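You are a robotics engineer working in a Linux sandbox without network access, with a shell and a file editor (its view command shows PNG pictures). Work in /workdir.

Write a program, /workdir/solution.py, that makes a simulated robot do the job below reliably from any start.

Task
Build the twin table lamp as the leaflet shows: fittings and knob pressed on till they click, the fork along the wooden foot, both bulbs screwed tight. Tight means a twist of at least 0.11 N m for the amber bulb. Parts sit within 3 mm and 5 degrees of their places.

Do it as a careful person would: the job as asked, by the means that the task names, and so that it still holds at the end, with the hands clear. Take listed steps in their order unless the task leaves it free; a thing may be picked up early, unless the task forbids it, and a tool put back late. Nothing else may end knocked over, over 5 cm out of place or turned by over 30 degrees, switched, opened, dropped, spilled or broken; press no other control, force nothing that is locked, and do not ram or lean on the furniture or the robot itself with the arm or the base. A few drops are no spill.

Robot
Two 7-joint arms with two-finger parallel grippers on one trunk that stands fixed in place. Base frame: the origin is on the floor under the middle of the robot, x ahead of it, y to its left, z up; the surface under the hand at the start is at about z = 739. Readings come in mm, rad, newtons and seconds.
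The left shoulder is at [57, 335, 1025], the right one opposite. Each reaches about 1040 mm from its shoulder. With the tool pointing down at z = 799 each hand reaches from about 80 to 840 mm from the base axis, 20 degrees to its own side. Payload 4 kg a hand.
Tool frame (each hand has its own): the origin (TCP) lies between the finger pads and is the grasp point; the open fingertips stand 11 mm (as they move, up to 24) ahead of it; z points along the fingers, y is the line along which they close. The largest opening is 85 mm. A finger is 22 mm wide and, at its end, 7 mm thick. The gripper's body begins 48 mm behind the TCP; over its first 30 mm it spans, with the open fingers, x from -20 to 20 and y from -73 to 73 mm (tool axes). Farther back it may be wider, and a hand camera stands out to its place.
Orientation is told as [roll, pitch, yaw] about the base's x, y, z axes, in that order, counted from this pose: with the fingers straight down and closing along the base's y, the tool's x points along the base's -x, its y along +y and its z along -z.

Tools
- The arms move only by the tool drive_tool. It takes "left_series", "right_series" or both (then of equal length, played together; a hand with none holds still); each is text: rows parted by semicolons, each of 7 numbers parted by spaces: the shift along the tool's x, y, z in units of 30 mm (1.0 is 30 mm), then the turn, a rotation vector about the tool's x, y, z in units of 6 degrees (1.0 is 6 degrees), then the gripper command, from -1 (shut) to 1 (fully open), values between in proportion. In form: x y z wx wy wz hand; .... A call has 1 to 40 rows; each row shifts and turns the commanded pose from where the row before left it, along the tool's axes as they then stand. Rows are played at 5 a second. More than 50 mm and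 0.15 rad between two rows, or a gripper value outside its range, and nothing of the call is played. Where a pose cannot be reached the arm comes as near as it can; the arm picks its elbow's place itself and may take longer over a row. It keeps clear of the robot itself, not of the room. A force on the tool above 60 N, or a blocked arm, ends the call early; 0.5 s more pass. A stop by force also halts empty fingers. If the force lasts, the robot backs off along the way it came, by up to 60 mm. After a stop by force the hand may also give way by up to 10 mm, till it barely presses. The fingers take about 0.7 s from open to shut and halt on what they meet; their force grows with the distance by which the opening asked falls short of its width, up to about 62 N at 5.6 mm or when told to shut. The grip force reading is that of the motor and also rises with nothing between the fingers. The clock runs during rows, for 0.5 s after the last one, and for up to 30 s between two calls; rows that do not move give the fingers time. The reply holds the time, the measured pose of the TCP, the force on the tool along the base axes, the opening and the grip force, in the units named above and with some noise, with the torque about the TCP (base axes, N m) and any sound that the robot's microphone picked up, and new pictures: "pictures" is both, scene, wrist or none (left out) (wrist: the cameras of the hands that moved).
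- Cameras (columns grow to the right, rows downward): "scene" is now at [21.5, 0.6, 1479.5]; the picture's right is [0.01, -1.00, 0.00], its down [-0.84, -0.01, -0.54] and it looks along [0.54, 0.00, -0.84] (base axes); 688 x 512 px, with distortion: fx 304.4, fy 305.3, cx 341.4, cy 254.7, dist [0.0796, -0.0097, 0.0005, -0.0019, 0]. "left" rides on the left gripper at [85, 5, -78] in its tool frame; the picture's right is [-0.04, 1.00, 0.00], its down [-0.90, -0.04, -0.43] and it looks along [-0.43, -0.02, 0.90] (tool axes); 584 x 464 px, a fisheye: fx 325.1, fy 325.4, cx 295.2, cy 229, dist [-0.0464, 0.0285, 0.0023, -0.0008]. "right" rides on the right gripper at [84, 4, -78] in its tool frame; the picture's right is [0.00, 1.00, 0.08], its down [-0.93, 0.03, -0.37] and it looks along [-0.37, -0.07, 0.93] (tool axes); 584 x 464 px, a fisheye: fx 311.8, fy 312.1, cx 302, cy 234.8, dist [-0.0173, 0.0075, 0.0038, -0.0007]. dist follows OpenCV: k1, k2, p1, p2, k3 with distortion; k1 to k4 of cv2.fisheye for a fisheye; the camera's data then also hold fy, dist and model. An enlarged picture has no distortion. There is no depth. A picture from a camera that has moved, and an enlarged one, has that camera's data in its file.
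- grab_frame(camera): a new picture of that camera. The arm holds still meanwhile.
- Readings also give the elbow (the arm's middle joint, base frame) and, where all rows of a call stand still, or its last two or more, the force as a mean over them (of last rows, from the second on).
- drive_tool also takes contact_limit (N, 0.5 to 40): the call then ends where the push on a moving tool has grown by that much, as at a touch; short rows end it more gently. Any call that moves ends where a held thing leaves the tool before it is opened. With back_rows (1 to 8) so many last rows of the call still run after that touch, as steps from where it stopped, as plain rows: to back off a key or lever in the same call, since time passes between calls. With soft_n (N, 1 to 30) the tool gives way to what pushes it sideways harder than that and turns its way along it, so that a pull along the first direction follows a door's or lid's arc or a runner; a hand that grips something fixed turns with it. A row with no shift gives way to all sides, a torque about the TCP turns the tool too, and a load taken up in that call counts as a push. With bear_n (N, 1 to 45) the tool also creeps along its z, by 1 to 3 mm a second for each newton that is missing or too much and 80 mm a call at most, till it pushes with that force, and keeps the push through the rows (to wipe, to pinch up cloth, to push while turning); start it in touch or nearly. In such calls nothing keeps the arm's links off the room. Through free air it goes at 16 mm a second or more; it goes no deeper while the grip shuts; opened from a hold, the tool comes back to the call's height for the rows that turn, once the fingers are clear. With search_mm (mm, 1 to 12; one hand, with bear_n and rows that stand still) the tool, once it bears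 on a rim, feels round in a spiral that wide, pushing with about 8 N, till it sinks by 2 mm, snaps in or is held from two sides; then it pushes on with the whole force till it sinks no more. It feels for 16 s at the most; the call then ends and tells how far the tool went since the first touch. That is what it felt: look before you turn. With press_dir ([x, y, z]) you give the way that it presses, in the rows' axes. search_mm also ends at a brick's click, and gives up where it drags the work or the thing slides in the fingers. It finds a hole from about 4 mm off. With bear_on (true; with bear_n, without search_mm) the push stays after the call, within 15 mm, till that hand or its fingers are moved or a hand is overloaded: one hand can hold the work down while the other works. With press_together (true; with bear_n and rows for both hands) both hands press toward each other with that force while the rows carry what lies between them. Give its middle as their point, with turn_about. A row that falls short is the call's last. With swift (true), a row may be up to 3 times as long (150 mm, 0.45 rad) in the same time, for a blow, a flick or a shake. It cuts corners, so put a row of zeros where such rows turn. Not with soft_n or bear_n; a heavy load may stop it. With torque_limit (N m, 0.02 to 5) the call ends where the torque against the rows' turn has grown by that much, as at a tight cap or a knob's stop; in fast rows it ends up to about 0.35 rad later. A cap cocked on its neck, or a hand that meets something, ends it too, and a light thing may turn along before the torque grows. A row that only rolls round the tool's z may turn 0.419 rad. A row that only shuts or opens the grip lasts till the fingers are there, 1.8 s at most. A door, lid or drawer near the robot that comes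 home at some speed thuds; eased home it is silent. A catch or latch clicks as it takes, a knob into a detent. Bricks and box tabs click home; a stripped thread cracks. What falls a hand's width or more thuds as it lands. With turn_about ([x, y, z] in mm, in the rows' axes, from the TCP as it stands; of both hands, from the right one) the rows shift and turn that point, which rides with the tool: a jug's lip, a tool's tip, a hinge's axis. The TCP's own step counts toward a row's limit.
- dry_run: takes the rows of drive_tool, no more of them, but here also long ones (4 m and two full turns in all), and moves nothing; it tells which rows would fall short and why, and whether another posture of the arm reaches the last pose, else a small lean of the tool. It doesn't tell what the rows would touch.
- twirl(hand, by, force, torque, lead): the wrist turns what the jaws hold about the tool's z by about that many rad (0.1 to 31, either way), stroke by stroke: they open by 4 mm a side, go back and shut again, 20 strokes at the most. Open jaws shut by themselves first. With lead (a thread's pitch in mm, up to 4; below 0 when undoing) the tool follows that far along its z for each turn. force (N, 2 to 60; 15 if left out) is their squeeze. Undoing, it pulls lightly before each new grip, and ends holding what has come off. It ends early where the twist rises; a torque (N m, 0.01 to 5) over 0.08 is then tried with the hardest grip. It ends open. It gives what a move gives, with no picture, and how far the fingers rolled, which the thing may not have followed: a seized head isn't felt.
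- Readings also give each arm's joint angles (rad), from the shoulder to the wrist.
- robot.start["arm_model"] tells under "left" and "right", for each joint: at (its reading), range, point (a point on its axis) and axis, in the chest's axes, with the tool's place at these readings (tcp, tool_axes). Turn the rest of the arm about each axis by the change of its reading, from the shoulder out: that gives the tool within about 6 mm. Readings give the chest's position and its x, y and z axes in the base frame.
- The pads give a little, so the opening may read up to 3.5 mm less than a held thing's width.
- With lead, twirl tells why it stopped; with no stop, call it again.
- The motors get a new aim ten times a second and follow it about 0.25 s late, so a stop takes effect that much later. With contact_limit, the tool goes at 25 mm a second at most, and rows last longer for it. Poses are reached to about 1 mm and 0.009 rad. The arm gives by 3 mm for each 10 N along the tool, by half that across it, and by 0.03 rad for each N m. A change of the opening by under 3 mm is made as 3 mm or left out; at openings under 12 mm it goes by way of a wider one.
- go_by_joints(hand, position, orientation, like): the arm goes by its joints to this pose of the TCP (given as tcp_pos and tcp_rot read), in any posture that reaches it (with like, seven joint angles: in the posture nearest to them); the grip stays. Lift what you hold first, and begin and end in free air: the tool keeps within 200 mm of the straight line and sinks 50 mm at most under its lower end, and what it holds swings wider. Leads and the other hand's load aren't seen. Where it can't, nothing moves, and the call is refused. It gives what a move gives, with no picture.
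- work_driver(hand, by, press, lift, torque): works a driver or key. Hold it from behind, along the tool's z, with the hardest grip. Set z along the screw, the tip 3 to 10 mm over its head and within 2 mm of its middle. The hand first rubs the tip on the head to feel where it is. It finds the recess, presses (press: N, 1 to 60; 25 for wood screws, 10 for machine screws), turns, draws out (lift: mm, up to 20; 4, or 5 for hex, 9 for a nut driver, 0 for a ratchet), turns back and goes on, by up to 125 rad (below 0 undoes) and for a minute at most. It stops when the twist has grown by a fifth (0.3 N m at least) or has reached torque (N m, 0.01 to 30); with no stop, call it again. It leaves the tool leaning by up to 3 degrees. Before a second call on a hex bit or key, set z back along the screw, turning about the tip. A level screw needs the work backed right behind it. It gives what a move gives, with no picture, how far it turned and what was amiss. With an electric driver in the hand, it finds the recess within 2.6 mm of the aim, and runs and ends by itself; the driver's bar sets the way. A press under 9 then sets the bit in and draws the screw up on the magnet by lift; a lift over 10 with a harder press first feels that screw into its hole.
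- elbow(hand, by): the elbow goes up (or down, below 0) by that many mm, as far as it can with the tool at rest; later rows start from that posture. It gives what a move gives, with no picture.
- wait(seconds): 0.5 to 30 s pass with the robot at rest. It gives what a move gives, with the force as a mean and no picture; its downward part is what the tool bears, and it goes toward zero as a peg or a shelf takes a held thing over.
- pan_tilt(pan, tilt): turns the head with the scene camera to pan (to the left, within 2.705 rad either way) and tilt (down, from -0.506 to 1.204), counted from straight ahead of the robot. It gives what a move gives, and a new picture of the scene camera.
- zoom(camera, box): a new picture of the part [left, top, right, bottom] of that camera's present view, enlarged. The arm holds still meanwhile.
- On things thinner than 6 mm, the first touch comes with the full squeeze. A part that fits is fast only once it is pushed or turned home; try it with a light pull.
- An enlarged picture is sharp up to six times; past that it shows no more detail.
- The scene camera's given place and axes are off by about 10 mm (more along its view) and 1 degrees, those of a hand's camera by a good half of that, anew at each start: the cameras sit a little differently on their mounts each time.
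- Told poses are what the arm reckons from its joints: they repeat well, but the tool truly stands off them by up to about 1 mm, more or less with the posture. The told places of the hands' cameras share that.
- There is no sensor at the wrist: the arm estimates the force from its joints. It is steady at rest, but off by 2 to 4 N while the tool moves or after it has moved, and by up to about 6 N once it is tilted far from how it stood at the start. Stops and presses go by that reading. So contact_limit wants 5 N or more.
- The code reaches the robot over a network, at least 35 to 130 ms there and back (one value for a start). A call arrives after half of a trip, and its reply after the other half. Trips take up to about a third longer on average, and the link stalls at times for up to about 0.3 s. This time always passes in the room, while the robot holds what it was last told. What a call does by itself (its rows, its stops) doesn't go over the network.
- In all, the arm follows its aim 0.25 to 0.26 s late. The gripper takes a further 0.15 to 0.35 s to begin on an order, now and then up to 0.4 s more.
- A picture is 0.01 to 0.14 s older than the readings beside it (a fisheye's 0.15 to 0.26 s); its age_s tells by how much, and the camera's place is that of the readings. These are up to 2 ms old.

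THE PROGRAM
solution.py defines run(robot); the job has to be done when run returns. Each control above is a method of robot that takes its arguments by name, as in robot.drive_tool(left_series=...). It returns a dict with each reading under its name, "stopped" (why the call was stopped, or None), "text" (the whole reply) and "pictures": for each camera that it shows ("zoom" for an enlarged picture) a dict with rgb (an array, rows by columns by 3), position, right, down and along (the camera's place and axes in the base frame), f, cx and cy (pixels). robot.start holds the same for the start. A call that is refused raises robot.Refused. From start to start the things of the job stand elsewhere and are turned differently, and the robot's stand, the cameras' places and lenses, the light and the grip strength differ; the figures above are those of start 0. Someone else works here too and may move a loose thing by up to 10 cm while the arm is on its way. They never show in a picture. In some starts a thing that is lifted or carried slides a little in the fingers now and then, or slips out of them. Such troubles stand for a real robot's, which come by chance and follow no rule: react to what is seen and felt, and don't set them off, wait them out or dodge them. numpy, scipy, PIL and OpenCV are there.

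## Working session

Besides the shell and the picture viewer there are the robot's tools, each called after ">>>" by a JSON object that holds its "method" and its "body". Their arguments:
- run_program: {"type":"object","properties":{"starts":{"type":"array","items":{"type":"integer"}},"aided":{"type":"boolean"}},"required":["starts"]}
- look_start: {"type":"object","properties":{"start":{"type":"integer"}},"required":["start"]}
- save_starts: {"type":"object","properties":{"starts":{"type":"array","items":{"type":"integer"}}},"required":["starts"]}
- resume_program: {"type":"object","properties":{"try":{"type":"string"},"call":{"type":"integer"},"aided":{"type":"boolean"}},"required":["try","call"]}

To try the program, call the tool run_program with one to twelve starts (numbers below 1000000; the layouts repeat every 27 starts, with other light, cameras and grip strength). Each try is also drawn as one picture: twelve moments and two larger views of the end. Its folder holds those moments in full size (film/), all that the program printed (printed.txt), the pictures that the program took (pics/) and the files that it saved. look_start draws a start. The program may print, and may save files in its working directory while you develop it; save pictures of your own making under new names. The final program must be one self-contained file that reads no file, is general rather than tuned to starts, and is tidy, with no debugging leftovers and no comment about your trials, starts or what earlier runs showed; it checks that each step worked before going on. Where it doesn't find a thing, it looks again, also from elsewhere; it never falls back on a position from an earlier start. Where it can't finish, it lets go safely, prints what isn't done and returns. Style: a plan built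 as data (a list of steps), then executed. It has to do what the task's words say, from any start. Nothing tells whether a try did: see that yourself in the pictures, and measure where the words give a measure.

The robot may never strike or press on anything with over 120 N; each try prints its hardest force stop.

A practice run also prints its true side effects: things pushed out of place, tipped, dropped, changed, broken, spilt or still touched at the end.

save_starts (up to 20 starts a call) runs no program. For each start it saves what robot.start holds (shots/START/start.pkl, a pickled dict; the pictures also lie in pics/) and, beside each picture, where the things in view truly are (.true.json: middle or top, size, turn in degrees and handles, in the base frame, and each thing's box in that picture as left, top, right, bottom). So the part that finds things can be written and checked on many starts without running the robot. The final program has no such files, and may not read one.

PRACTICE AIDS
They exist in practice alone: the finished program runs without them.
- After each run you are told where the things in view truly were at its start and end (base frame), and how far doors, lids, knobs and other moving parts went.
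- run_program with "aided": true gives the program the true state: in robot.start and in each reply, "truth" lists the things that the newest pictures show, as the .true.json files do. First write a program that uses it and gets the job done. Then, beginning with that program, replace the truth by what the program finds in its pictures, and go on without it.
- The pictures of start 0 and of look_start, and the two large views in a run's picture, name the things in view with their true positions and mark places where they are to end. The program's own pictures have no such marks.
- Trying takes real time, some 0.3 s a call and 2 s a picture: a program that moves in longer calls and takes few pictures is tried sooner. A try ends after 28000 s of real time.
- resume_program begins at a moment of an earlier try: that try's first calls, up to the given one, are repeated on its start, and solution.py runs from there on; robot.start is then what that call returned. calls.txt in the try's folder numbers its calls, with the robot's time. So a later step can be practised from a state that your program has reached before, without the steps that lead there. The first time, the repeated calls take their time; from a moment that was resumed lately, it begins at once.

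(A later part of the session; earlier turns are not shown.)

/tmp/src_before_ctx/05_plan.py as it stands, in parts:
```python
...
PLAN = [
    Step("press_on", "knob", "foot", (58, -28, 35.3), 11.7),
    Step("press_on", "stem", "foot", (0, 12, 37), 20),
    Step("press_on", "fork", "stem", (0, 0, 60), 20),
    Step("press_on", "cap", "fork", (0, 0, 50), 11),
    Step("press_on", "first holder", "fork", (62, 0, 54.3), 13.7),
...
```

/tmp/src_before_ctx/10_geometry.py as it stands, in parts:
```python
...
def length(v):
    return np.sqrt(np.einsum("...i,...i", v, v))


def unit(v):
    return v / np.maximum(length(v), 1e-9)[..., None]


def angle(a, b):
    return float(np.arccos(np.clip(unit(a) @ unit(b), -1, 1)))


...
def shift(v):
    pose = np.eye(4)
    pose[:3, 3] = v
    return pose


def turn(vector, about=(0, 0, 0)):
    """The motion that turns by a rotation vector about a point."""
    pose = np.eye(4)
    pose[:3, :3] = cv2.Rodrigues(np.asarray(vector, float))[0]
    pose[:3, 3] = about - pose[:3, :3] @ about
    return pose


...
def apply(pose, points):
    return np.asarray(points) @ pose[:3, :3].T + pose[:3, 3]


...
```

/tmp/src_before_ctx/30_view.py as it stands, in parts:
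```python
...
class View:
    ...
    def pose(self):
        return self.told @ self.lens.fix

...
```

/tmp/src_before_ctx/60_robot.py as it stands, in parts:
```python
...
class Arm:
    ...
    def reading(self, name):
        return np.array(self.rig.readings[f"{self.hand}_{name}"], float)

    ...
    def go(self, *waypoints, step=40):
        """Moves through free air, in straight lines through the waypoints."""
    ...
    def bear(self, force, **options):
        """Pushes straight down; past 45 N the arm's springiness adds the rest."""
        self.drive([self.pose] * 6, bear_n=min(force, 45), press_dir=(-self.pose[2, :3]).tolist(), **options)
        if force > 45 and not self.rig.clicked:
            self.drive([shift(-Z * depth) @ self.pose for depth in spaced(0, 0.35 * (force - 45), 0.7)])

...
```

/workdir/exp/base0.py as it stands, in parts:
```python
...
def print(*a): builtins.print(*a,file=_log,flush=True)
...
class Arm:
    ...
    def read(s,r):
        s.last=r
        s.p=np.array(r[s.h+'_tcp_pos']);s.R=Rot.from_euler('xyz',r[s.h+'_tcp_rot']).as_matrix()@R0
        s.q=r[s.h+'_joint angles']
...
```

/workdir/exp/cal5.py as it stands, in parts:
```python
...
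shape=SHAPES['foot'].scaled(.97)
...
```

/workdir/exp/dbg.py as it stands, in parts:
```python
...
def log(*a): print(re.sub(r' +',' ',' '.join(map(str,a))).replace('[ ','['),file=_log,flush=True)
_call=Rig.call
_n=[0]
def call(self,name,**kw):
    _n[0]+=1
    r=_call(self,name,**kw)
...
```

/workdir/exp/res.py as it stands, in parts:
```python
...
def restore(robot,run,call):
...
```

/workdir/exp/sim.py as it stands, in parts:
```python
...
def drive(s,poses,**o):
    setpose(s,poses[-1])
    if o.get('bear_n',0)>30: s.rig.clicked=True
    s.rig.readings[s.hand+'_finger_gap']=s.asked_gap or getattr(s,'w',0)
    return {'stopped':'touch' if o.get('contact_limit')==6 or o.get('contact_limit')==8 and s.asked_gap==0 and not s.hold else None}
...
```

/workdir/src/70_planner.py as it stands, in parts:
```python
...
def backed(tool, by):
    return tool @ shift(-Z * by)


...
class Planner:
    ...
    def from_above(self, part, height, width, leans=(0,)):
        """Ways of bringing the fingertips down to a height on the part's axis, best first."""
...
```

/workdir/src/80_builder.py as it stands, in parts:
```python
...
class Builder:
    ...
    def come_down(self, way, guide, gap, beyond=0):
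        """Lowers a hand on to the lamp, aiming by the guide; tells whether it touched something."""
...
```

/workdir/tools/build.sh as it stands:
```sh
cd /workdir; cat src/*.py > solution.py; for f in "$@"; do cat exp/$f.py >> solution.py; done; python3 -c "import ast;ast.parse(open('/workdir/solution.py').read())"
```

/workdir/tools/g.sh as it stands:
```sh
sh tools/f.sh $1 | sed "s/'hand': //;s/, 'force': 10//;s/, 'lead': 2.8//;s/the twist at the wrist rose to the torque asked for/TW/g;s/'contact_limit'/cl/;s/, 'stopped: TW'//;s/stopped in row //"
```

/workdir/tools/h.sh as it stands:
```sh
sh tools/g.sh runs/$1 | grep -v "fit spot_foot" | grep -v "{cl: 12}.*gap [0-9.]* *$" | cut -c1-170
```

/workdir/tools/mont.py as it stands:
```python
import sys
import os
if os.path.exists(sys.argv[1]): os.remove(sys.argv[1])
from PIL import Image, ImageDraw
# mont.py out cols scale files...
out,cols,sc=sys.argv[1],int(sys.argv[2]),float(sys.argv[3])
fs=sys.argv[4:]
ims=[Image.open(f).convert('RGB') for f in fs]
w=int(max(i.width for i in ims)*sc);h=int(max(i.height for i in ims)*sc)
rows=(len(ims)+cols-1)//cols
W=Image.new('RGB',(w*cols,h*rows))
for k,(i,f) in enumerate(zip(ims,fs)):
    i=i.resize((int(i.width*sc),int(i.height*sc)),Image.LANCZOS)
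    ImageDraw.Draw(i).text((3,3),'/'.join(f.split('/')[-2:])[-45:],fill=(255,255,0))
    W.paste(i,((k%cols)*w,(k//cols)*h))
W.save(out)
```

```bash
cd /workdir; sh tools/h.sh 044_start23 | awk '/STEP press_on second holder/{p=1} p' | grep -v "fit fit foot" | grep -v "^found" | head -64
```

```text
STEP press_on second holder call 524 cpu 242
way 359 right cost 1.0 width 27 lean 8 8 [504.6 -172.4 799.8] [645. -15.6 943.6]
fit sight holder [532] d [0.2 -0.7 -0. ] rot [0. 0. -0.] m 0.79
fit sight holder [534] d [0.1 -0.3 -0. ] rot [0. 0. -0.] m 0.79
 #535 r {cl: 8} t 1155.0 [504.8 -173.4 800.2] F [0.5 -0.5 0.7] gap 38.8 
fit sight_load holder [538] d [-0.3 0.8 0.4] rot [0.2 -0.2 0. ] m 0.71
fit sight_load holder [543] d [-0.1 -0. 0.2] rot [0.1 0. 0. ] m 0.71
fit sight_seat fork [544] d [-0.1 -1.8 0.1] rot [0. 0. -0.2] m 0.85
fit sight_load holder [546] d [0.2 -0.2 -0.1] rot [0.1 0. 0. ] m 0.69
fit sight_seat fork [544, 547] d [-0.1 -1.8 0.1] rot [0. 0. -0.2] m 0.84
togo 17.4 side [0.3 -0.4]
 #549 r {cl: 6} t 1172.5 [645. -16.6 951.9] F [2.6 1.1 -0.6] gap 25.8 8 (right hand): TOUCH 
togo 7.4 side [0.6 0.1]
 #551 r {'bear_n': 14} t 1174.7 [645.3 -16.6 948.5] F [-0.3 0.3 12.1] gap 25.8 
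 #552 r {'bear_n': 22} t 1176.5 [646.1 -16.3 946.5] F [-1.9 -0.5 21.4] gap 25.8 
 #553 r {'bear_n': 1} t 1178.4 [644.6 -16.5 948.3] F [1.8 1.8 3.2] gap 25.8 
togo 3.8 side [0.7 0. ]
fit leave_in_seat holder [556] d [0.2 0.3 4.8] rot [0.1 0.5 -0. ] m 0.80
fit sight holder [560] d [0.1 0.3 0.1] rot [0. 0. 0.] m 0.78
 #562 r {cl: 8} t 1197.2 [644.6 -18. 968.6] F [1.9 -0.1 1.6] gap 0.0 15 (right hand): TOUCH 
 #564 r {'bear_n': 25} t 1199.4 [643.8 -19.3 964.5] F [-3.7 -3.4 23.6] gap 0.0 
 #565 r {'bear_n': 35} t 1201.2 [644.8 -19.5 963.8] F [-3.8 -4.2 35.2] gap 0.0 
 #566 r {'bear_n': 45} t 1203.0 [645.6 -19.3 963.4] F [-4.1 -4.9 44.3] gap 0.0 
 #567 r {'bear_n': 45} t 1204.8 [645.7 -19.3 963.3] F [-4.4 -5.1 45.6] gap 0.0 
 #569 r {'bear_n': 1} t 1208.4 [645.1 -18.7 967.7] F [0.1 -0.6 5.1] gap 0.0 
TROUBLE the second holder has not clicked home
fit follow ? [626, 605] d [0.4 0.2 0. ] rot [0. 0. 0.4] m 0.68
fit update holder [611, 595] d [-0.3 -1.2 4. ] rot [1.7 -0.5 -0. ] m 0.71
fit sight holder [634] d [-0.7 -2.4 0. ] rot [0. 0. 0.] m 0.68
 #636 r {cl: 8} t 1356.3 [643. -18. 968.] F [0.2 -1.4 2.8] gap 0.0 15 (right hand): TOUCH 
 #638 r {'bear_n': 25} t 1358.4 [643.2 -19.1 964.7] F [-4.3 -4.3 23.8] gap 0.0 
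 #639 r {'bear_n': 35} t 1360.2 [644.2 -19.1 964.1] F [-5.1 -4.6 34.9] gap 0.0 
 #640 r {'bear_n': 45} t 1362.0 [645.2 -19.1 963.6] F [-6.4 -4.3 44.2] gap 0.0 
 #641 r {'bear_n': 45} t 1363.9 [645. -19. 963.5] F [-6.4 -4.2 44.4] gap 0.0 
 #643 r {'bear_n': 1} t 1367.5 [644.2 -18.7 967.7] F [-0.5 -1.6 5.9] gap 0.0 
TROUBLE the second holder has not clicked home
fit follow ? [675, 677] d [-0.8 -1. 0. ] rot [0. 0. -0.4] m 0.67
fit update holder [654, 683] d [-0.2 -0. 3.3] rot [1.9 1. -0. ] m 0.53
fit sight holder [704] d [-0.2 -1.7 0. ] rot [0. 0. 0.] m 0.62
 #706 r {cl: 8} t 1504.0 [644.2 -18.3 968. ] F [0.1 0. 2.6] gap 0.0 14 (right hand): TOUCH 
 #708 r {'bear_n': 25} t 1506.1 [643.6 -18.5 965. ] F [-4. -1.5 24.2] gap 0.0 
 #709 r {'bear_n': 35} t 1507.9 [644.5 -18.3 964.5] F [-5.5 -2.8 34.7] gap 0.0 
 #710 r {'bear_n': 45} t 1509.7 [645.7 -18.3 964.1] F [-6.2 -3. 45.2] gap 0.0 
 #711 r {'bear_n': 45} t 1511.5 [645.8 -18.2 964. ] F [-6.1 -3. 45.4] gap 0.0 
 #713 r {'bear_n': 1} t 1515.3 [644. -18.1 967.3] F [-0.7 0.4 4.6] gap 0.0 
TROUBLE the second holder has not clicked home
fit follow ? [753, 745] d [0.8 0.8 0. ] rot [0. 0. -0.4] m 0.61
fit update holder [745, 770] d [-0.5 0.2 4.3] rot [3.2 -3.4 -0. ] m 0.73
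fit sight holder [776] d [-1.9 -1.3 0. ] rot [0. 0. 0.] m 0.59
 #778 r {cl: 8} t 1659.5 [642.7 -18.3 967.5] F [0.9 0.2 2.5] gap 0.0 14 (right hand): TOUCH 
 #780 r {'bear_n': 25} t 1661.6 [643.7 -18.8 965.1] F [-1.7 -2.7 23.9] gap 0.0 
 #781 r {'bear_n': 35} t 1663.5 [644.9 -18.6 964.6] F [-3.1 -3.6 35.1] gap 0.0 
 #782 r {'bear_n': 45} t 1665.3 [645.9 -18.7 964.1] F [-3.5 -3.6 45.5] gap 0.0 
 #783 r {'bear_n': 45} t 1667.1 [646. -18.7 964.1] F [-3.6 -3.5 45.6] gap 0.0 
 #785 r {'bear_n': 1} t 1670.8 [643.4 -18.5 967.1] F [-0.4 -0.5 4.4] gap 0.0 
TROUBLE the second holder has not clicked home
fit follow ? [842, 821] d [-0.1 -0.2 0. ] rot [0. 0. 0.3] m 0.63
fit update holder [827, 811] d [-0. -0.1 4. ] rot [3.4 -4.2 -0. ] m 0.74
fit sight holder [850] d [-1.4 -1.8 0. ] rot [0. 0. 0.] m 0.57
 #852 r {cl: 8} t 1818.4 [642.7 -19.3 967.6] F [-0.4 -0.5 2.2] gap 0.0 15 (right hand): TOUCH 
 #854 r {'bear_n': 25} t 1820.5 [643.6 -19.5 965.3] F [-3. -2.3 23.8] gap 0.0 
 #855 r {'bear_n': 35} t 1822.4 [644.5 -19.6 964.7] F [-3.2 -1.7 34.6] gap 0.0 
 #856 r {'bear_n': 45} t 1824.2 [645.9 -19.6 964.2] F [-4.4 -2.6 44.9] gap 0.0 
 #857 r {'bear_n': 45} t 1826.0 [646.1 -19.6 964.1] F [-4.7 -2.7 46. ] gap 0.0 
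```

```bash
cd /workdir && sh tools/h.sh 044_start22 | awk '/STEP press_on first holder/{p=1} /STEP press_on second/{p=0} p' | grep -v "fit fit foot" | grep -v "^found" | head -70
```

```text
STEP press_on first holder call 198 cpu 90
way 809 left cost 0.8 width 26 lean 8 8 [434.4 -32.1 787. ] [647.5 27.7 927.6]
fit sight holder [206] d [-0.3 -0.5 -0.1] rot [-0. 0. -0.] m 0.82
fit sight holder [208] d [0.1 0.1 -0.1] rot [-0. 0. -0.] m 0.82
 #209 l {cl: 8} t 428.9 [434.2 -32.5 787.3] F [-0.1 0.2 1.4] gap 37.5 
fit sight_load holder [212] d [-0.5 0.3 1.2] rot [-0.1 -0.7 -0. ] m 0.77
fit sight_load holder [215] d [0.1 0.1 -0. ] rot [-0. 0.2 -0. ] m 0.78
fit sight_seat fork [216] d [-0.3 0.6 -0. ] rot [0. 0. -0.1] m 0.85
fit sight_load holder [218] d [-0.1 -0.2 -0.3] rot [-0. 0.1 -0. ] m 0.77
fit sight_seat fork [216, 219] d [-0.3 0.6 -0. ] rot [0. 0. -0.1] m 0.85
togo 16.6 side [-0.1 0.8]
 #222 l {cl: 6} t 445.0 [647.5 28.6 937.2] F [-1. -1.3 0.8] gap 25.5 8 (left hand): TOUCH 
togo 8.1 side [0.3 -0. ]
 #224 l {'bear_n': 14} t 447.1 [647.9 28.2 933.5] F [-0.5 1.4 10.8] gap 25.5 
 #225 l {'bear_n': 22} t 448.9 [648.6 27.8 931.8] F [-1.5 1. 20.7] gap 25.5 
 #226 l {'bear_n': 1} t 450.7 [647.3 28.4 932.9] F [1.8 -0.4 2.1] gap 25.5 
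togo 3.8 side [0.1 -0. ]
fit leave_in_seat holder [229] d [-0.2 -0.2 3. ] rot [0. -0.2 -0. ] m 0.80
fit sight holder [233] d [0. -0.2 -0.1] rot [0. 0. 0.] m 0.80
 #235 l {cl: 8} t 469.4 [646.6 27.4 951. ] F [0.1 -0.5 2.3] gap 0.0 15 (left hand): TOUCH 
 #237 l {'bear_n': 25} t 471.6 [646.6 27.7 948.6] F [-6.2 1.7 24.4] gap 0.0 
 #238 l {'bear_n': 35} t 473.4 [647.7 27. 947.8] F [-6.6 3.6 34.8] gap 0.0 
 #239 l {'bear_n': 45} t 475.2 [648.9 26.8 947. ] F [-6.8 3.9 45.1] gap 0.0 
 #240 l {'bear_n': 45} t 477.1 [649. 26.6 946.9] F [-6.8 3.4 45.3] gap 0.0 
 #242 l {'bear_n': 1} t 480.7 [645.9 27.2 949.4] F [-2.8 -1.2 1.5] gap 0.0 
TROUBLE the first holder has not clicked home
fit follow ? [278, 291] d [0.3 0.5 0. ] rot [0. 0. -0.2] m 0.66
fit update holder [291, 278] d [-0.1 0.2 3.8] rot [0.2 -5.1 -0. ] m 0.78
fit sight holder [307] d [-1.9 -0.4 -0. ] rot [0. 0. 0.] m 0.59
 #310 l {cl: 8} t 633.5 [645.4 28.1 949.7] F [-2.7 0.9 3.6] gap 0.0 15 (left hand): TOUCH 
 #312 l {'bear_n': 25} t 635.6 [647.3 28.1 948.5] F [-1.3 1.7 24.5] gap 0.0 
 #313 l {'bear_n': 35} t 637.4 [648.5 27.7 948. ] F [-2.9 1.5 35. ] gap 0.0 
 #314 l {'bear_n': 45} t 639.2 [649.7 27.3 947.7] F [-2.9 3. 44.4] gap 0.0 
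 #315 l {'bear_n': 45} t 641.0 [649.8 27.2 947.6] F [-3.2 3.1 44.3] gap 0.0 
 #316 l t 643.3 [650.8 26.8 949.4] F [0.8 -0.2 1.5] gap 0.0 6 (left hand): the arm was blocked ['stops so far: 1']
 #317 l {'bear_n': 1} t 645.1 [650.6 27. 949.5] F [-1. -1.5 0.6] gap 0.0 ['stops so far: 1']
 #318 l t 647.9 [640.8 31.8 1010.1] F [-0.1 -1.7 0.1] gap 0.0 ['stops so far: 1']
TROUBLE the first holder has not clicked home
 #320 l t 652.2 [470.1 560.4 1020. ] F [-0.2 -0.3 2.3] gap 0.0 ['stops so far: 1']
 #321 l t 654.8 [440. 519.6 1039.3] F [-1.2 0.6 1.8] gap 85.2 ['stops so far: 1']
 #323 l t 657.0 [570.8 530. 1039.6] F [-1.3 0.3 1.1] gap 85.2 ['stops so far: 1']
 #325 l t 659.4 [719.8 519.7 1039.7] F [1.1 -0.7 1.2] gap 85.2 ['stops so far: 1']
 #327 l t 662.1 [719.4 280. 1038.9] F [2.6 0.9 1.2] gap 85.2 ['stops so far: 1']
 #329 l t 664.5 [569.8 290.4 1039.4] F [2.1 -1.3 0.5] gap 85.2 ['stops so far: 1']
 #331 l t 667.4 [469.1 559.6 1020.3] F [-0.5 -3.5 0.8] gap 85.2 ['stops so far: 1']
 #332 r t 669.2 [440.3 -519.6 1038.3] F [1.3 -0.5 2.7] gap 84.9 ['stops so far: 1']
 #334 r t 671.4 [569.7 -530.5 1039.2] F [1. 0. 3.2] gap 84.9 ['stops so far: 1']
 #336 r t 673.8 [720.3 -519.6 1038.5] F [0.8 0.5 3.7] gap 84.9 ['stops so far: 1']
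 #338 r t 676.5 [719.8 -279.9 1039.3] F [1.9 0.2 2.8] gap 84.9 ['stops so far: 1']
 #340 r t 678.9 [569.2 -290.7 1038.3] F [1.6 1.4 2.4] gap 84.9 ['stops so far: 1']
 #342 r t 685.1 [489.9 -226.8 999.1] F [1.6 0.4 2.5] gap 84.9 ['stops so far: 1']
 #344 r t 689.4 [583.4 -334.2 1015.6] F [-0.1 -0.8 2.4] gap 84.9 ['stops so far: 1']
 #346 r t 692.4 [570.4 -112.3 976.3] F [2.5 0.6 3.8] gap 84.9 ['stops so far: 1']
 #348 r {cl: 12} t 694.8 [571.5 -114.2 946.8] F [2. 0.3 2.9] gap 84.9 ['stops so far: 1']
 #350 r t 699.8 [538.3 -314.9 1015.8] F [2.7 0.2 3.6] gap 84.9 ['stops so far: 1']
 #352 r t 704.8 [573.7 -493. 941.6] F [-0.4 -1.8 2.7] gap 84.9 ['stops so far: 1']
 #354 r t 708.3 [555. -273.9 1017.3] F [2.1 -1. 2. ] gap 84.9 ['stops so far: 1']
 #356 r t 712.7 [443.1 -368.1 984.2] F [0.8 0.4 2.4] gap 84.9 ['stops so far: 1']
 #358 r t 718.3 [470.4 -560.3 1019.5] F [1.2 0.7 2.1] gap 84.9 ['stops so far: 1']
 #359 l t 723.5 [500.5 375.7 983.9] F [0.2 -1.4 1.2] gap 85.2 ['stops so far: 1']
 #361 l t 727.9 [574.3 268.3 1000. ] F [2.2 0. 1.6] gap 85.2 ['stops so far: 1']
 #363 l t 732.4 [537.9 293.1 1001.3] F [1.2 0.5 1.1] gap 85.2 ['stops so far: 1']
 #365 l t 736.8 [551.5 118.3 976.5] F [0.7 -1.3 -0.5] gap 85.2 ['stops so far: 1']
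 #367 l {cl: 12} t 740.0 [552.8 118. 929.8] F [0.8 -2.7 2.9] gap 85.2 ['stops so far: 1']
 #369 l t 743.8 [561.3 324.9 1001.7] F [0.3 -0.6 0.3] gap 85.2 ['stops so far: 1']
 #371 l t 748.1 [443.2 249.8 969.7] F [0.8 -0.3 0.1] gap 85.2 ['stops so far: 1']
fit follow ? [368, 372] d [-0.3 -0. 0. ] rot [0. 0. 0.7] m 0.71
fit update holder [330, 328] d [-0.1 0. 3.4] rot [-0.2 -2.7 -0. ] m 0.55
 #373 l t 769.6 [469.9 560. 1019.7] F [1. -0.5 1.5] gap 85.2 ['stops so far: 1']
 #375 l t 775.0 [637.4 33.2 1009.8] F [1.7 0. 0.5] gap 0.0 ['stops so far: 1']
```

```bash
cd /workdir && cat tools/depths.py; python tools/depths.py holder | tail -44 | cut -c1-170;  sh tools/h.sh 044_start22 | awk '/#375/{p=1} /STEP press_on second/{p=0} p' | sed "s/\['stops so far: 1'\]//" | head
```

```text
import glob,re,sys
from collections import defaultdict
R=defaultdict(list)
for run in sorted(glob.glob('runs/02[3-8]*_*')+glob.glob('runs/0[34]*_*')):
    try: t=open(run+'/log.txt').read()
    except: continue
    for blk in t.split('STEP ')[1:]:
        if not blk.startswith('press_on'): continue
        kind=blk.split(' call')[0].split()[-1];o=[]
        for l in blk.split('\n'):
            if l.startswith('togo'): o.append(l.split()[1])
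            m=re.search(r"'bear_n': (\d+)(, 'search)?",l)
            if m and m[1]!='1': o.append(('S' if m[2] else 'b' if 'gap 0.0' not in l else 'F')+m[1])
            if 'snap' in l and 'heard' in l: o.append('*')
            if 'thud' in l: o.append('THUD')
            if 'leave_in_seat' in l: o.append('L'+l.split()[-1])
        R[kind].append((run[5:8]+'/'+run.split('start')[1],o))
for k in sys.argv[1:]:
    print(k)
    for r,o in R[k]: print('  ',r,*o[1:22])
   034/83 11.4 b20 5.7 b14 b22 5.0 L0.79 F25 F35 *
   034/83 8.5 b14 b22 * -2.3 L0.80
   035/108 9.7 b14 b22 5.4 L0.76 F25 F35 *
   035/108 9.0 b14 b22 4.9 L0.84 F25 F35 *
   035/116 8.7 b14 b22 3.9 L0.84 F25 F35 *
   035/116 9.2 b14 b22 3.8 L0.83 F25 F35 *
   035/146 8.4 b14 b22 2.8 L0.77 F25 F35 *
   035/146 9.0 b14 b22 4.4 L0.76 F25 F35 *
   035/192 9.3 b14 b22 4.2 L0.85 F25 F35 *
   035/192 9.8 b14 b22 4.4 L0.84 F25 F35 *
   035/218 9.5 b14 b22 4.0 L0.76 F25 F35 *
   035/218 9.5 b14 b22 2.8 L0.83 F25 F35 *
   035/83 10.5 b20 5.1 b14 b22 4.8 L0.80 F25 F35 *
   035/83 8.5 b14 b22 * -1.0 L0.80
   036/112 17.6 6.8 b14 b22 2.0 L0.55 F25 *
   036/112 14.1 b20 13.5 S9 7.9 b14 b22 3.0 L0.73 F25 F35 F45 F45 F25 F35 F45 F45 F25 F35 F45 F45
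   036/118 7.7 b14 * -1.0 L0.80
   036/118 9.0 b14 * -0.5 L0.81
   040/12 10.1 b14 b22 5.4 L0.78 F25 F35 *
   040/12 11.7 b20 5.9 b14 b22 5.4 THUD L0.11 17.9 10.6 b20 10.4 b14 b22 10.6 THUD L0.11 17.0 11.7 b20 5.9
   040/15 10.2 b20 5.9 b14 b22 5.6 L0.83 F25 F35 *
   040/15 10.5 b20 6.1 b14 b22 5.4 L0.85 F25 F35 *
   042/39 4.3 b14 * -0.7 L0.80
   042/39 10.2 b14 b22 * 0.9 L0.85
   042/41 4.6 b14 b22 * -0.7 L0.83
   042/41 4.0 b14 * -0.3 L0.78
   042/42 11.0 b20 5.8 b14 b22 5.6 L0.78 F25 F35 *
   042/42 10.9 b20 5.3 b14 b22 4.8 L0.82 F25 F35 F45 F45 *
   042/44 8.0 b14 b22 4.3 L0.84 F25 F35 *
   042/44 10.8 b20 5.5 b14 b22 5.1 L0.85 F25 F35 *
   042/71 9.4 b14 b22 * -1.1 L0.80
   042/71 10.1 b20 9.8 b14 b22 4.3 L0.80 F25 *
   044/18 7.3 b14 b22 * -0.4 L0.82
   044/18 4.9 b14 b22 * 0.4 L0.76
   044/19 9.3 b14 b22 * -0.8 L0.82
   044/19 3.4 b14 * -0.9 L0.82
   044/20 8.9 b14 b22 5.2 L0.85 F25 *
   044/20 9.8 b20 6.0 b14 b22 5.1 L0.83 F25 F35 *
   044/21 3.9 b14 * -0.7 L0.77
   044/21 3.3 b14 * -1.2 L0.79
   044/22 8.1 b14 b22 3.8 L0.80 F25 F35 F45 F45 F25 F35 F45 F45 F25 F35 F45 F45 *
   044/22 8.3 b14 b22 4.4 L0.84 F25 *
   044/23 9.8 b14 b22 * -0.4 L0.82
   044/23 7.4 b14 b22 3.8 L0.80 F25 F35 F45 F45 F25 F35 F45 F45 F25 F35 F45 F45 F25 F35 F45 F45
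 #375 l t 775.0 [637.4 33.2 1009.8] F [1.7 0. 0.5] gap 0.0 
fit sight holder [376] d [-1.3 -0.6 -0. ] rot [0. 0. -0.] m 0.64
 #377 l t 776.7 [645.2 29.2 978.5] F [-0.8 0.3 0.5] gap 0.0 
 #378 l {cl: 8} t 780.4 [645.4 28.2 949.9] F [-1.2 -0.5 3.1] gap 0.0 15 (left hand): TOUCH 
 #380 l {'bear_n': 25} t 782.4 [647.4 27.8 948.2] F [-0.5 1.3 23.4] gap 0.0 
 #381 l {'bear_n': 35} t 784.2 [648.4 27.8 947.4] F [-1.5 1.2 33.9] gap 0.0 
 #382 l {'bear_n': 45} t 786.0 [649.5 26.9 946.8] F [-3.5 3.8 45. ] gap 0.0 
 #383 l {'bear_n': 45} t 787.8 [650.7 27.3 944.5] F [-2.3 3.1 44.9] gap 0.0 ['heard: snap', 'stops so far: 1']
 #384 l {'bear_n': 1} t 789.6 [646.7 28.5 946.4] F [1.1 0.4 2.5] gap 0.0 
 #385 l t 792.2 [637.9 31.4 1005.9] F [0. -0.5 0.3] gap 0.0 
```

```bash
cd /workdir && python tools/mont.py /tmp/m.png 3 0.7 runs/044_start23/v547.png runs/044_start23/v556.png runs/044_start23/v563.png runs/044_start23/v776.png runs/044_start22/v229.png runs/044_start22/v307.png
```

```text
(no output)
```

View /tmp/m.png

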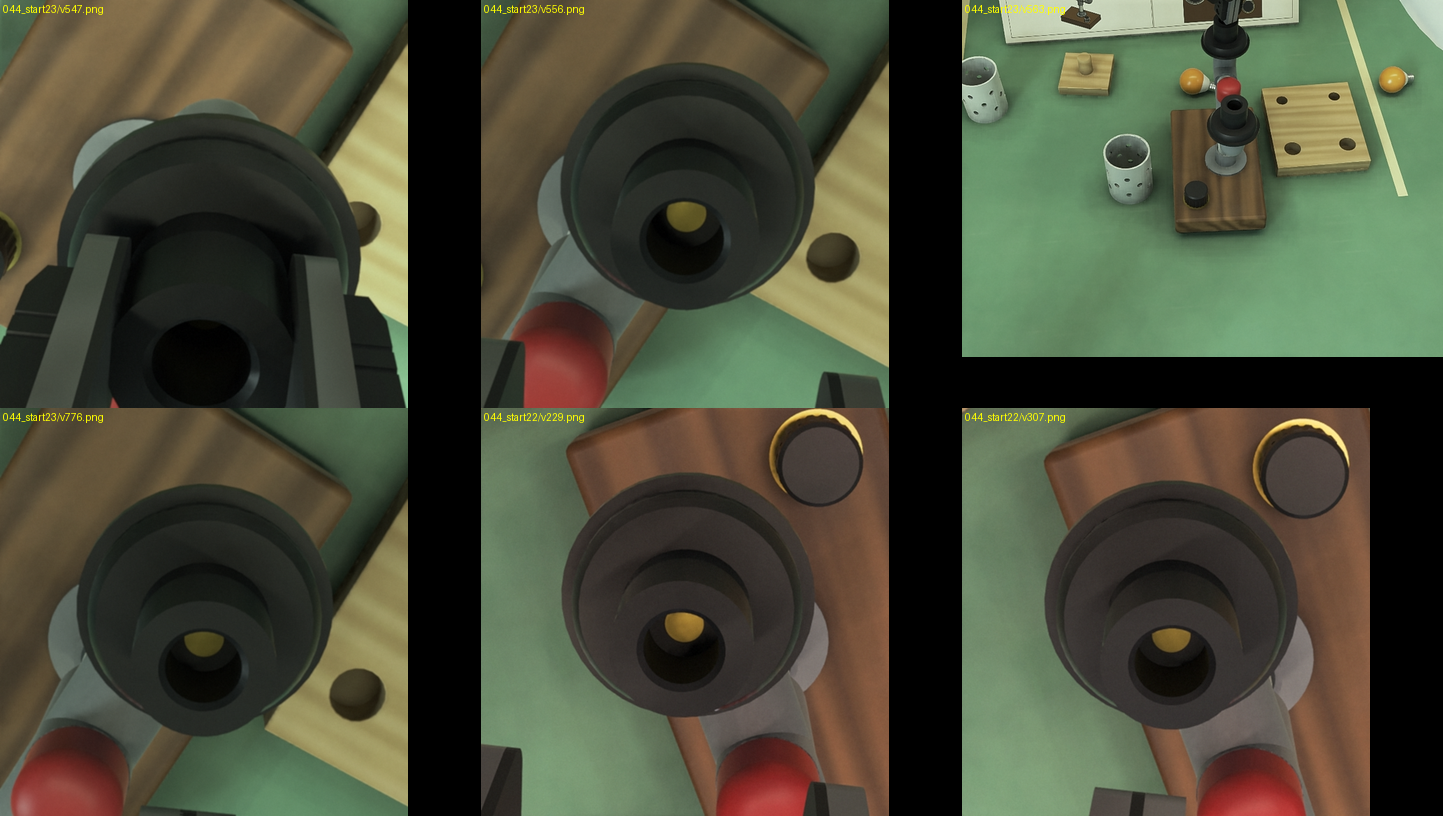

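```bash
cd /workdir && cat > tools/flex.py <<'EOF'
import glob,re,sys,numpy as np
for run in sorted(glob.glob('runs/03[45]*_*')+glob.glob('runs/04*_*')):
    try: t=open(run+'/log.txt').read()
    except: continue
    cap=None
    for blk in t.split('STEP ')[1:]:
        rows=[(int(m[2]),np.array(m[3].split(),float),np.array(m[4].split(),float),float(m[5]),'snap' in m[0],m[1]) for m in re.finditer(r"#\d+ (\w) \{'bear_n': (\d+)\} t \S+ \[([^]]*)\] F \[([^]]*)\] gap (\S+).*",blk)]
        if blk.startswith('press_on cap') and rows: cap=rows[-1][1]
        if 'holder' not in blk[:30]: continue
        rows=[r for r in rows if r[3]==0][:5]
        if len(rows)<3: continue
        out=(rows[0][1]-cap)[:2];out/=np.linalg.norm(out)
        sh=np.array([57,335 if rows[0][5]=='l' else -335]);rad=rows[0][1][:2]-sh;rad/=np.linalg.norm(rad)
        print(run[5:8]+'/'+run.split('start')[1],'out.rad %.1f'%(out@rad),' | '.join(f"{r[0]}{'*'*r[4]} dz{r[1][2]-rows[0][1][2]:.1f} do{(r[1]-rows[0][1])[:2]@out:.1f} Fo{r[2][:2]@out:.0f}" for r in rows))
EOF
python tools/flex.py; sh tools/h.sh 044_start23 | awk '/STEP press_on stem/{p=1} /STEP press_on fork/{p=0} p' | grep -v "fit fit foot" | grep -E "way|stem|TROUBLE|heard|togo|left the" | cut -c1-140 | head -50
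```

```text
034/162 out.rad 0.2 25 dz0.0 do0.0 Fo-1 | 35* dz-4.5 do1.8 Fo3 | 1 dz-2.5 do-1.0 Fo-0
034/162 out.rad -1.0 25 dz0.0 do0.0 Fo9 | 35* dz-3.3 do0.7 Fo12 | 1 dz-2.1 do-0.2 Fo1
034/83 out.rad -0.4 25 dz0.0 do0.0 Fo4 | 35* dz-4.8 do0.8 Fo7 | 1 dz-1.7 do-0.8 Fo0
035/108 out.rad 0.1 25 dz0.0 do0.0 Fo-1 | 35* dz-3.2 do1.1 Fo0 | 1 dz-1.6 do-1.0 Fo-3
035/108 out.rad -1.0 25 dz0.0 do0.0 Fo5 | 35* dz-4.6 do0.0 Fo8 | 1 dz-2.2 do-0.7 Fo-1
035/116 out.rad -0.5 25 dz0.0 do0.0 Fo5 | 35* dz-4.9 do1.5 Fo8 | 1 dz-3.7 do-1.3 Fo1
035/116 out.rad -0.4 25 dz0.0 do0.0 Fo3 | 35* dz-4.5 do1.5 Fo8 | 1 dz-3.2 do-1.4 Fo-0
035/146 out.rad -0.2 25 dz0.0 do0.0 Fo-0 | 35* dz-3.8 do-0.0 Fo2 | 1 dz-2.0 do-1.5 Fo-2
035/146 out.rad 0.5 25 dz0.0 do0.0 Fo1 | 35* dz-4.4 do0.6 Fo2 | 1 dz-2.5 do-2.0 Fo2
035/192 out.rad 0.7 25 dz0.0 do0.0 Fo-2 | 35* dz-4.9 do0.7 Fo-1 | 1 dz-2.7 do-2.1 Fo-0
035/192 out.rad -0.5 25 dz0.0 do0.0 Fo2 | 35* dz-4.4 do0.4 Fo6 | 1 dz-2.9 do-0.7 Fo-1
035/218 out.rad -0.4 25 dz0.0 do0.0 Fo6 | 35* dz-4.6 do1.1 Fo6 | 1 dz-3.6 do-0.6 Fo1
035/218 out.rad -0.5 25 dz0.0 do0.0 Fo4 | 35* dz-4.5 do1.8 Fo9 | 1 dz-3.3 do-0.2 Fo2
035/83 out.rad -0.4 25 dz0.0 do0.0 Fo4 | 35* dz-5.0 do1.0 Fo5 | 1 dz-2.9 do-1.6 Fo0
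040/12 out.rad -0.1 25 dz0.0 do0.0 Fo2 | 35* dz-4.0 do1.2 Fo2 | 1 dz-2.8 do-0.9 Fo-2
040/12 out.rad 0.4 25 dz0.0 do0.0 Fo-1 | 35* dz-4.6 do1.7 Fo2 | 1 dz-3.3 do-0.8 Fo1
040/15 out.rad 0.3 25 dz0.0 do0.0 Fo-2 | 35* dz-4.8 do0.5 Fo-1 | 1 dz-2.2 do-1.6 Fo0
040/15 out.rad -0.2 25 dz0.0 do0.0 Fo3 | 35* dz-3.9 do2.6 Fo7 | 1 dz-1.8 do-1.0 Fo2
042/42 out.rad 0.3 25 dz0.0 do0.0 Fo-0 | 35* dz-4.9 do1.5 Fo-0 | 1 dz-3.0 do-1.2 Fo1
042/42 out.rad -0.2 25 dz0.0 do0.0 Fo2 | 35 dz-0.9 do0.4 Fo2 | 45 dz-1.5 do0.6 Fo4 | 45 dz-1.6 do0.7 Fo4 | 1 dz-2.3 do0.1 Fo0
042/44 out.rad -0.4 25 dz0.0 do0.0 Fo4 | 35* dz-4.8 do1.5 Fo6 | 1 dz-3.4 do-0.9 Fo0
042/44 out.rad -0.4 25 dz0.0 do0.0 Fo2 | 35* dz-4.2 do1.9 Fo6 | 1 dz-2.7 do-0.7 Fo1
044/20 out.rad 0.6 25 dz0.0 do0.0 Fo-1 | 35* dz-4.1 do1.8 Fo-1 | 1 dz-1.7 do-2.0 Fo-1
044/22 out.rad 0.9 25 dz0.0 do0.0 Fo-6 | 35 dz-0.8 do1.1 Fo-7 | 45 dz-1.6 do2.4 Fo-7 | 45 dz-1.7 do2.5 Fo-7 | 1 dz0.8 do-0.7 Fo-3
044/23 out.rad 0.9 25 dz0.0 do0.0 Fo-4 | 35 dz-0.7 do1.0 Fo-4 | 45 dz-1.1 do1.8 Fo-4 | 45 dz-1.2 do1.9 Fo-4 | 1 dz3.2 do1.3 Fo0
STEP press_on stem call 100 cpu 65
way 647 left cost 0.3 width 19 lean 0 0 [606.5 251.4 825.6] [587.6 -18.9 860.7]
fit sight stem [104] d [-0.5 0.5 0. ] rot [0. 0. -0.] m 0.80
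fit sight stem [106] d [0.2 -0.3 0. ] rot [0. 0. -0.] m 0.80
fit sight_load stem [110] d [0.1 0.2 0. ] rot [0.3 -0.1 0. ] m 0.74
 #112 l t 250.1 [580.7 189.9 940.7] F [-1.3 0.7 -1.7] gap 0.0 10 (left hand): the held thing left the tool ['heard: thud']
TROUBLE the stem slipped out of the fingers
fit update stem [164, 145] d [-0.2 0.2 17. ] rot [-0.5 0. 0. ] m 0.16
way 27 None
way 27 left cost 6.6 width 19 lean 23 -68 [617.6 220.8 777.8] [397.3 115. 821. ]
way 27 left cost 0.1 width 19 lean 0 0 [624.1 215.7 775.4] [373.2 -4.7 780.4]
way 27 left cost 0.1 width 19 lean 0 0 [624.1 215.7 775.4] [357.3 118.1 780.4]
fit sight stem [174] d [-0.2 0.2 0. ] rot [-0. -0. -0.1] m 0.90
fit sight stem [176] d [-0.7 0.2 0. ] rot [0. -0. 0.] m 0.95
fit sight_load stem [180] d [0.8 0.3 0.1] rot [0.1 0.2 -0. ] m 0.91
way 779 left cost 0.3 width 19 lean 0 0 [395.2 225.1 825.6] [587.6 -18.9 860.7]
fit sight stem [193] d [-0.3 0.2 0. ] rot [0. 0. 0.] m 0.81
fit sight stem [195] d [-0.6 -0.1 0. ] rot [0. 0. 0.] m 0.79
fit sight_load stem [199] d [-0.1 0.1 0.2] rot [-0.2 -0.2 -0. ] m 0.64
fit sight_load stem [202] d [0.3 0.3 0.3] rot [0. -0.3 0. ] m 0.54
fit sight_load stem [202] d [10.6 0.2 -5.5] rot [0.7 9.1 0.1] m 0.69
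fit sight_load stem [205] d [0.1 -0.4 -0.2] rot [0. -0.1 0. ] m 0.76
togo 23.2 side [1. -0.3]
togo 0.3 side [0.5 -0.2]
togo 0.3 side [0.8 -0.2]
fit leave_in_seat stem [215] d [0.5 -0.2 0.7] rot [0.1 0. -0. ] m 0.88
fit sight stem [219] d [1.2 -1.3 0. ] rot [0. 0. -0.] m 0.85
way 962 None
way 962 None
way 962 left cost 8.1 width 19 lean 52 -38 [590.7 -7. 837.7] [384.1 89.5 775. ]
way 962 left cost 8.0 width 19 lean 52 -38 [590.7 -7. 837.7] [411. 225. 775.]
fit sight stem [235] d [0.6 0.4 0. ] rot [0. 0. 0.] m 0.89
fit sight stem [237] d [0.1 -0.3 0. ] rot [0. 0. 0.] m 0.86
fit sight_load stem [241] d [-0. 0.8 0.1] rot [-0. -0. -0.] m 0.62
way 72 None
way 72 left cost 7.7 width 19 lean 23 -68 [370.8 137.6 777.8] [395.1 205.1 821. ]
way 72 left cost 0.1 width 19 lean 0 0 [372.9 129.6 775.4] [373.3 -4.7 780.4]
way 72 left cost 0.1 width 19 lean 0 0 [372.9 129.6 775.4] [357.3 118.1 780.4]
fit sight stem [256] d [-2. -0.5 0. ] rot [-0. 0. -0.2] m 0.93
fit sight stem [258] d [0.1 0.1 0. ] rot [-0. -0. -0.] m 0.96
 #261 l t 592.4 [370.2 137.6 809.7] F [0.1 -0.2 -3.1] gap 0.0 7 (left hand): the held thing left the tool 
TROUBLE the stem slipped out of the fingers
fit update stem [290, 286] d [-1.5 -1. 16.1] rot [-0.1 0.3 -0. ] m 0.16
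way 70 right cost 6.8 width 19 lean 60 -30 [370.5 64.3 773. ] [580.1 -4.8 863. ]
fit sight stem [321] d [0. -0.2 0. ] rot [0. -0. -1.] m 0.88
fit sight stem [323] d [0.1 -0.2 0. ] rot [0. -0. -0.] m 0.91
fit sight_load stem [328] d [0.6 0.3 -0. ] rot [0.1 0.1 -0. ] m 0.79
fit sight_load stem [331] d [0.1 0. -0. ] rot [0. 0. -0.] m 0.73
fit sight_load stem [334] d [-0.2 0.2 -0.4] rot [0. 0.2 -0. ] m 0.74
togo 23.4 side [0.2 -0. ]
```

```bash
cd /workdir && cat > exp/e18.py <<'EOF'

def run(robot):
    b=restore(robot,'044_start23',563);B=b.bench;arm=b.rig.arms[1]
    def tr(s):
        r=robot.grab_frame(camera='scene')
        print(s,arm.position,arm.reading('ft_force'),[(t['name'][-4:],*t['centre'],t['tilt']) for t in r['truth'] if 'black lamp holder' in t['name'] and t['centre'][0]>600 or 'fork' in t['name'] or 'foot' in t['name']],b.rig.clicked)
    tr('touch')
    for f in (25,40):
        arm.bear(f);tr(f)
    for k in range(8):
        if b.rig.clicked: break
        arm.drive([shift(X*d)@arm.pose for d in (0.5,1,1.5,2,2,2)],bear_n=40,press_dir=(-arm.pose[2,:3]).tolist());tr(f'out {2*k+2}')
    arm.bear(1);tr('eased')
EOF
sh tools/build.sh dbg res e18
```

```text
(no output)
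```

>>> {"method": "resume_program", "body": {"try": "044_start23", "call": 563, "aided": true}}

```text
start 23: the program ran to its end; ended at 1221 s after 26 calls; force stops 0; side effects: tl holder0 is still touched; picture: runs/045_start23/film.png
truly, at the start (base frame, mm): wooden lamp foot middle [587.0, -8.0, 777.0], turned -177.0 degrees; drilled pipe shade middle [572.0, 96.0, 783.0], turned -89.0 degrees; drilled pipe shade middle [701.0, 292.0, 783.0], turned 16.0 degrees; black dimmer knob middle [777.0, -83.0, 758.0], turned 57.0 degrees; white stem pipe middle [607.0, 252.0, 787.0], turned -74.0 degrees; grey pipe fork middle [758.0, 165.0, 801.0], turned -94.0 degrees; red end cap middle [540.0, 269.0, 759.0], turned -147.0 degrees; black lamp holder middle [507.0, -172.0, 772.0], turned 94.0 degrees; amber bulb middle [733.0, 12.0, 763.0], turned -90.0 degrees; black lamp holder middle [431.0, -183.0, 772.0], turned -172.0 degrees; amber bulb middle [741.0, -251.0, 763.0], turned -33.0 degrees; blue gland nut middle [570.0, 349.0, 773.0], turned -60.0 degrees; white cable gland middle [613.0, 373.0, 769.0], turned -60.0 degrees; cream lamp holder middle [489.0, 418.0, 768.0], turned -40.0 degrees; drilled parts block middle [613.0, 373.0, 761.0], turned -60.0 degrees; opal bulb middle [658.0, 399.0, 781.0], turned -60.0 degrees
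truly, at the end (base frame, mm): wooden lamp foot middle [587.0, -7.0, 777.0], turned -177.0 degrees; drilled pipe shade middle [572.0, 96.0, 783.0], turned -89.0 degrees; drilled pipe shade middle [701.0, 292.0, 783.0], turned 16.0 degrees; black dimmer knob middle [531.0, 16.0, 791.0], turned 72.0 degrees; white stem pipe middle [588.0, -19.0, 823.0], turned 175.0 degrees; grey pipe fork middle [588.0, -19.0, 875.0], turned -177.0 degrees; red end cap middle [588.0, -19.0, 900.0], turned -161.0 degrees; black lamp holder middle [648.0, -16.0, 922.0], turned 109.0 degrees; amber bulb middle [733.0, 12.0, 763.0], turned -90.0 degrees; black lamp holder middle [529.0, -22.0, 917.0], turned -141.0 degrees; amber bulb middle [741.0, -251.0, 763.0], turned -33.0 degrees; four-hole block middle [658.0, -132.0, 759.0], turned -84.0 degrees; cream lamp holder middle [489.0, 418.0, 768.0], turned -40.0 degrees; peg block middle [757.0, 165.0, 768.0], turned -93.0 degrees; silver reflector cone middle [597.0, 465.0, 765.0], turned 53.0 degrees; slim shade jar middle [700.0, 556.0, 792.0], turned -118.0 degrees
touch [644.9 -18.2 968.3] [2.  0.2 1.4] [('foot', 587.0, -7.0, 777.0, 0), ('fork', 588.0, -19.0, 875.0, 0), ('lder', 647.0, -16.0, 921.0, 0)] False
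25 [643.7 -19.3 964.6] [-5.1 -3.7 23.3] [('foot', 587.0, -7.0, 777.0, 0), ('fork', 590.0, -19.0, 875.0, 2), ('lder', 648.0, -16.0, 918.0, 5)] False
40 [645.5 -19.1 963.5] [-6.1 -4.8 39.8] [('foot', 587.0, -7.0, 777.0, 0), ('fork', 590.0, -18.0, 875.0, 3), ('lder', 649.0, -16.0, 917.0, 5)] False
out 2 [646.7 -19.2 963.2] [-7.7 -5.2 40.5] [('foot', 587.0, -7.0, 777.0, 0), ('fork', 591.0, -18.0, 875.0, 3), ('lder', 650.0, -16.0, 917.0, 4)] False
out 4 [648.6 -19.3 963.8] [-7.3 -5.2 40.4] [('foot', 588.0, -7.0, 778.0, 1), ('fork', 593.0, -18.0, 876.0, 4), ('lder', 652.0, -15.0, 917.0, 4)] False
out 6 [650.8 -19.3 963.9] [-6.7 -5.1 39.7] [('foot', 588.0, -7.0, 779.0, 2), ('fork', 594.0, -18.0, 876.0, 4), ('lder', 654.0, -15.0, 918.0, 3)] False
out 8 [652.5 -19.1 963.9] [-6.6 -4.7 39.5] [('foot', 588.0, -7.0, 779.0, 2), ('fork', 595.0, -18.0, 877.0, 5), ('lder', 656.0, -15.0, 918.0, 3)] False
out 10 [654.4 -18.7 964.2] [-6.  -4.8 40.6] [('foot', 589.0, -7.0, 780.0, 3), ('fork', 596.0, -18.0, 878.0, 5), ('lder', 657.0, -15.0, 918.0, 3)] False
out 12 [656.  -18.6 964.3] [-5.2 -5.6 40.7] [('foot', 589.0, -7.0, 781.0, 3), ('fork', 598.0, -18.0, 878.0, 6), ('lder', 659.0, -15.0, 918.0, 3)] False
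out 14 [658.5 -18.6 964.5] [-4.8 -5.7 40.7] [('foot', 589.0, -7.0, 782.0, 4), ('fork', 599.0, -18.0, 879.0, 7), ('lder', 661.0, -15.0, 918.0, 2)] False
out 16 [660.6 -18.5 964.9] [-4.6 -5.6 40.4] [('foot', 590.0, -7.0, 783.0, 4), ('fork', 601.0, -18.0, 880.0, 7), ('lder', 663.0, -15.0, 918.0, 2)] False
eased [659.3 -17.2 968. ] [ 1.1 -0.3  3.8] [('foot', 587.0, -7.0, 777.0, 0), ('fork', 588.0, -19.0, 875.0, 0), ('lder', 648.0, -16.0, 922.0, 4)] False
```

```bash
cd /workdir && cat > exp/e18.py <<'EOF'

RUN,CALL,LEAN,SLANT='044_start23',563,0,0
def run(robot):
    b=restore(robot,RUN,CALL);B=b.bench;step=PLAN[5];part=B.lamp[step.name]
    arm=min(b.rig.arms,key=lambda a:length(a.position-part.middle))
    def tr(s):
        r=robot.grab_frame(camera='scene')
        print(s,arm.position,arm.reading('ft_force'),[t['tilt'] for t in r['truth'] if 'black lamp holder' in t['name'] and length(t['centre']-part.middle)<30 or 'fork' in t['name'] or 'foot' in t['name']],b.rig.clicked)
    print('lean was',angle(arm.pose[:3,2],-Z))
    arm.go(backed(arm.pose,25))
    out=unit((part.middle-B.lamp['fork'].middle)*[1,1,0])
    way=[w for w in b.planner.from_above(part,part.shape.top,0) if w.arm is arm][0]
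    way.pick=turn(np.cross(Z,out)*LEAN,apply(part.pose,Z*part.shape.top))@way.pick
    b.come_down(way,part,0,15);tr('touch')
    def bear(f): arm.drive([arm.pose]*6,bear_n=f,press_dir=(unit(out*SLANT-Z)@arm.pose[:3,:3]).tolist())
    for f in range(21,46,2):
        bear(f)
        if b.rig.clicked or f%8==5: tr(f)
        if b.rig.clicked: break
    bear(1);tr('eased')
EOF
sh tools/build.sh dbg res e18
```

```text
(no output)
```

>>> {"method": "resume_program", "body": {"try": "044_start23", "call": 563, "aided": true}}

```text
start 23: the program ran to its end; ended at 1216 s after 17 calls; force stops 0; side effects: tl holder0 is still touched; picture: runs/046_start23/film.png
truly, at the start (base frame, mm): wooden lamp foot middle [587.0, -8.0, 777.0], turned -177.0 degrees; drilled pipe shade middle [572.0, 96.0, 783.0], turned -89.0 degrees; drilled pipe shade middle [701.0, 292.0, 783.0], turned 16.0 degrees; black dimmer knob middle [777.0, -83.0, 758.0], turned 57.0 degrees; white stem pipe middle [607.0, 252.0, 787.0], turned -74.0 degrees; grey pipe fork middle [758.0, 165.0, 801.0], turned -94.0 degrees; red end cap middle [540.0, 269.0, 759.0], turned -147.0 degrees; black lamp holder middle [507.0, -172.0, 772.0], turned 94.0 degrees; amber bulb middle [733.0, 12.0, 763.0], turned -90.0 degrees; black lamp holder middle [431.0, -183.0, 772.0], turned -172.0 degrees; amber bulb middle [741.0, -251.0, 763.0], turned -33.0 degrees; blue gland nut middle [570.0, 349.0, 773.0], turned -60.0 degrees; white cable gland middle [613.0, 373.0, 769.0], turned -60.0 degrees; cream lamp holder middle [489.0, 418.0, 768.0], turned -40.0 degrees; drilled parts block middle [613.0, 373.0, 761.0], turned -60.0 degrees; opal bulb middle [658.0, 399.0, 781.0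], turned -60.0 degrees
truly, at the end (base frame, mm): wooden lamp foot middle [587.0, -7.0, 777.0], turned -177.0 degrees; drilled pipe shade middle [572.0, 96.0, 783.0], turned -89.0 degrees; drilled pipe shade middle [701.0, 292.0, 783.0], turned 16.0 degrees; black dimmer knob middle [531.0, 16.0, 791.0], turned 72.0 degrees; white stem pipe middle [588.0, -19.0, 823.0], turned 175.0 degrees; grey pipe fork middle [588.0, -19.0, 875.0], turned -177.0 degrees; red end cap middle [588.0, -19.0, 900.0], turned -162.0 degrees; black lamp holder middle [647.0, -16.0, 917.0], turned 109.0 degrees; amber bulb middle [733.0, 12.0, 763.0], turned -90.0 degrees; black lamp holder middle [529.0, -22.0, 917.0], turned -141.0 degrees; amber bulb middle [741.0, -251.0, 763.0], turned -33.0 degrees; four-hole block middle [658.0, -132.0, 759.0], turned -84.0 degrees; cream lamp holder middle [489.0, 418.0, 768.0], turned -40.0 degrees; peg block middle [757.0, 165.0, 768.0], turned -93.0 degrees; silver reflector cone middle [597.0, 465.0, 765.0], turned 53.0 degrees; slim shade jar middle [700.0, 556.0, 792.0], turned -118.0 degrees
lean was 0.15515671741965226
touch [646.4 -15.8 967.1] [0.4 1.5 1.7] [0, 0, 1] False
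21 [647.  -16.2 965. ] [-1.2 -0.5 20.2] [0, 1, 1] False
25 [647.3 -16.2 961.1] [ 0.8  0.8 24.3] [0, 1, 1] True
eased [645.9 -15.9 962.4] [0.7 1.3 2.3] [0, 0, 1] True
```

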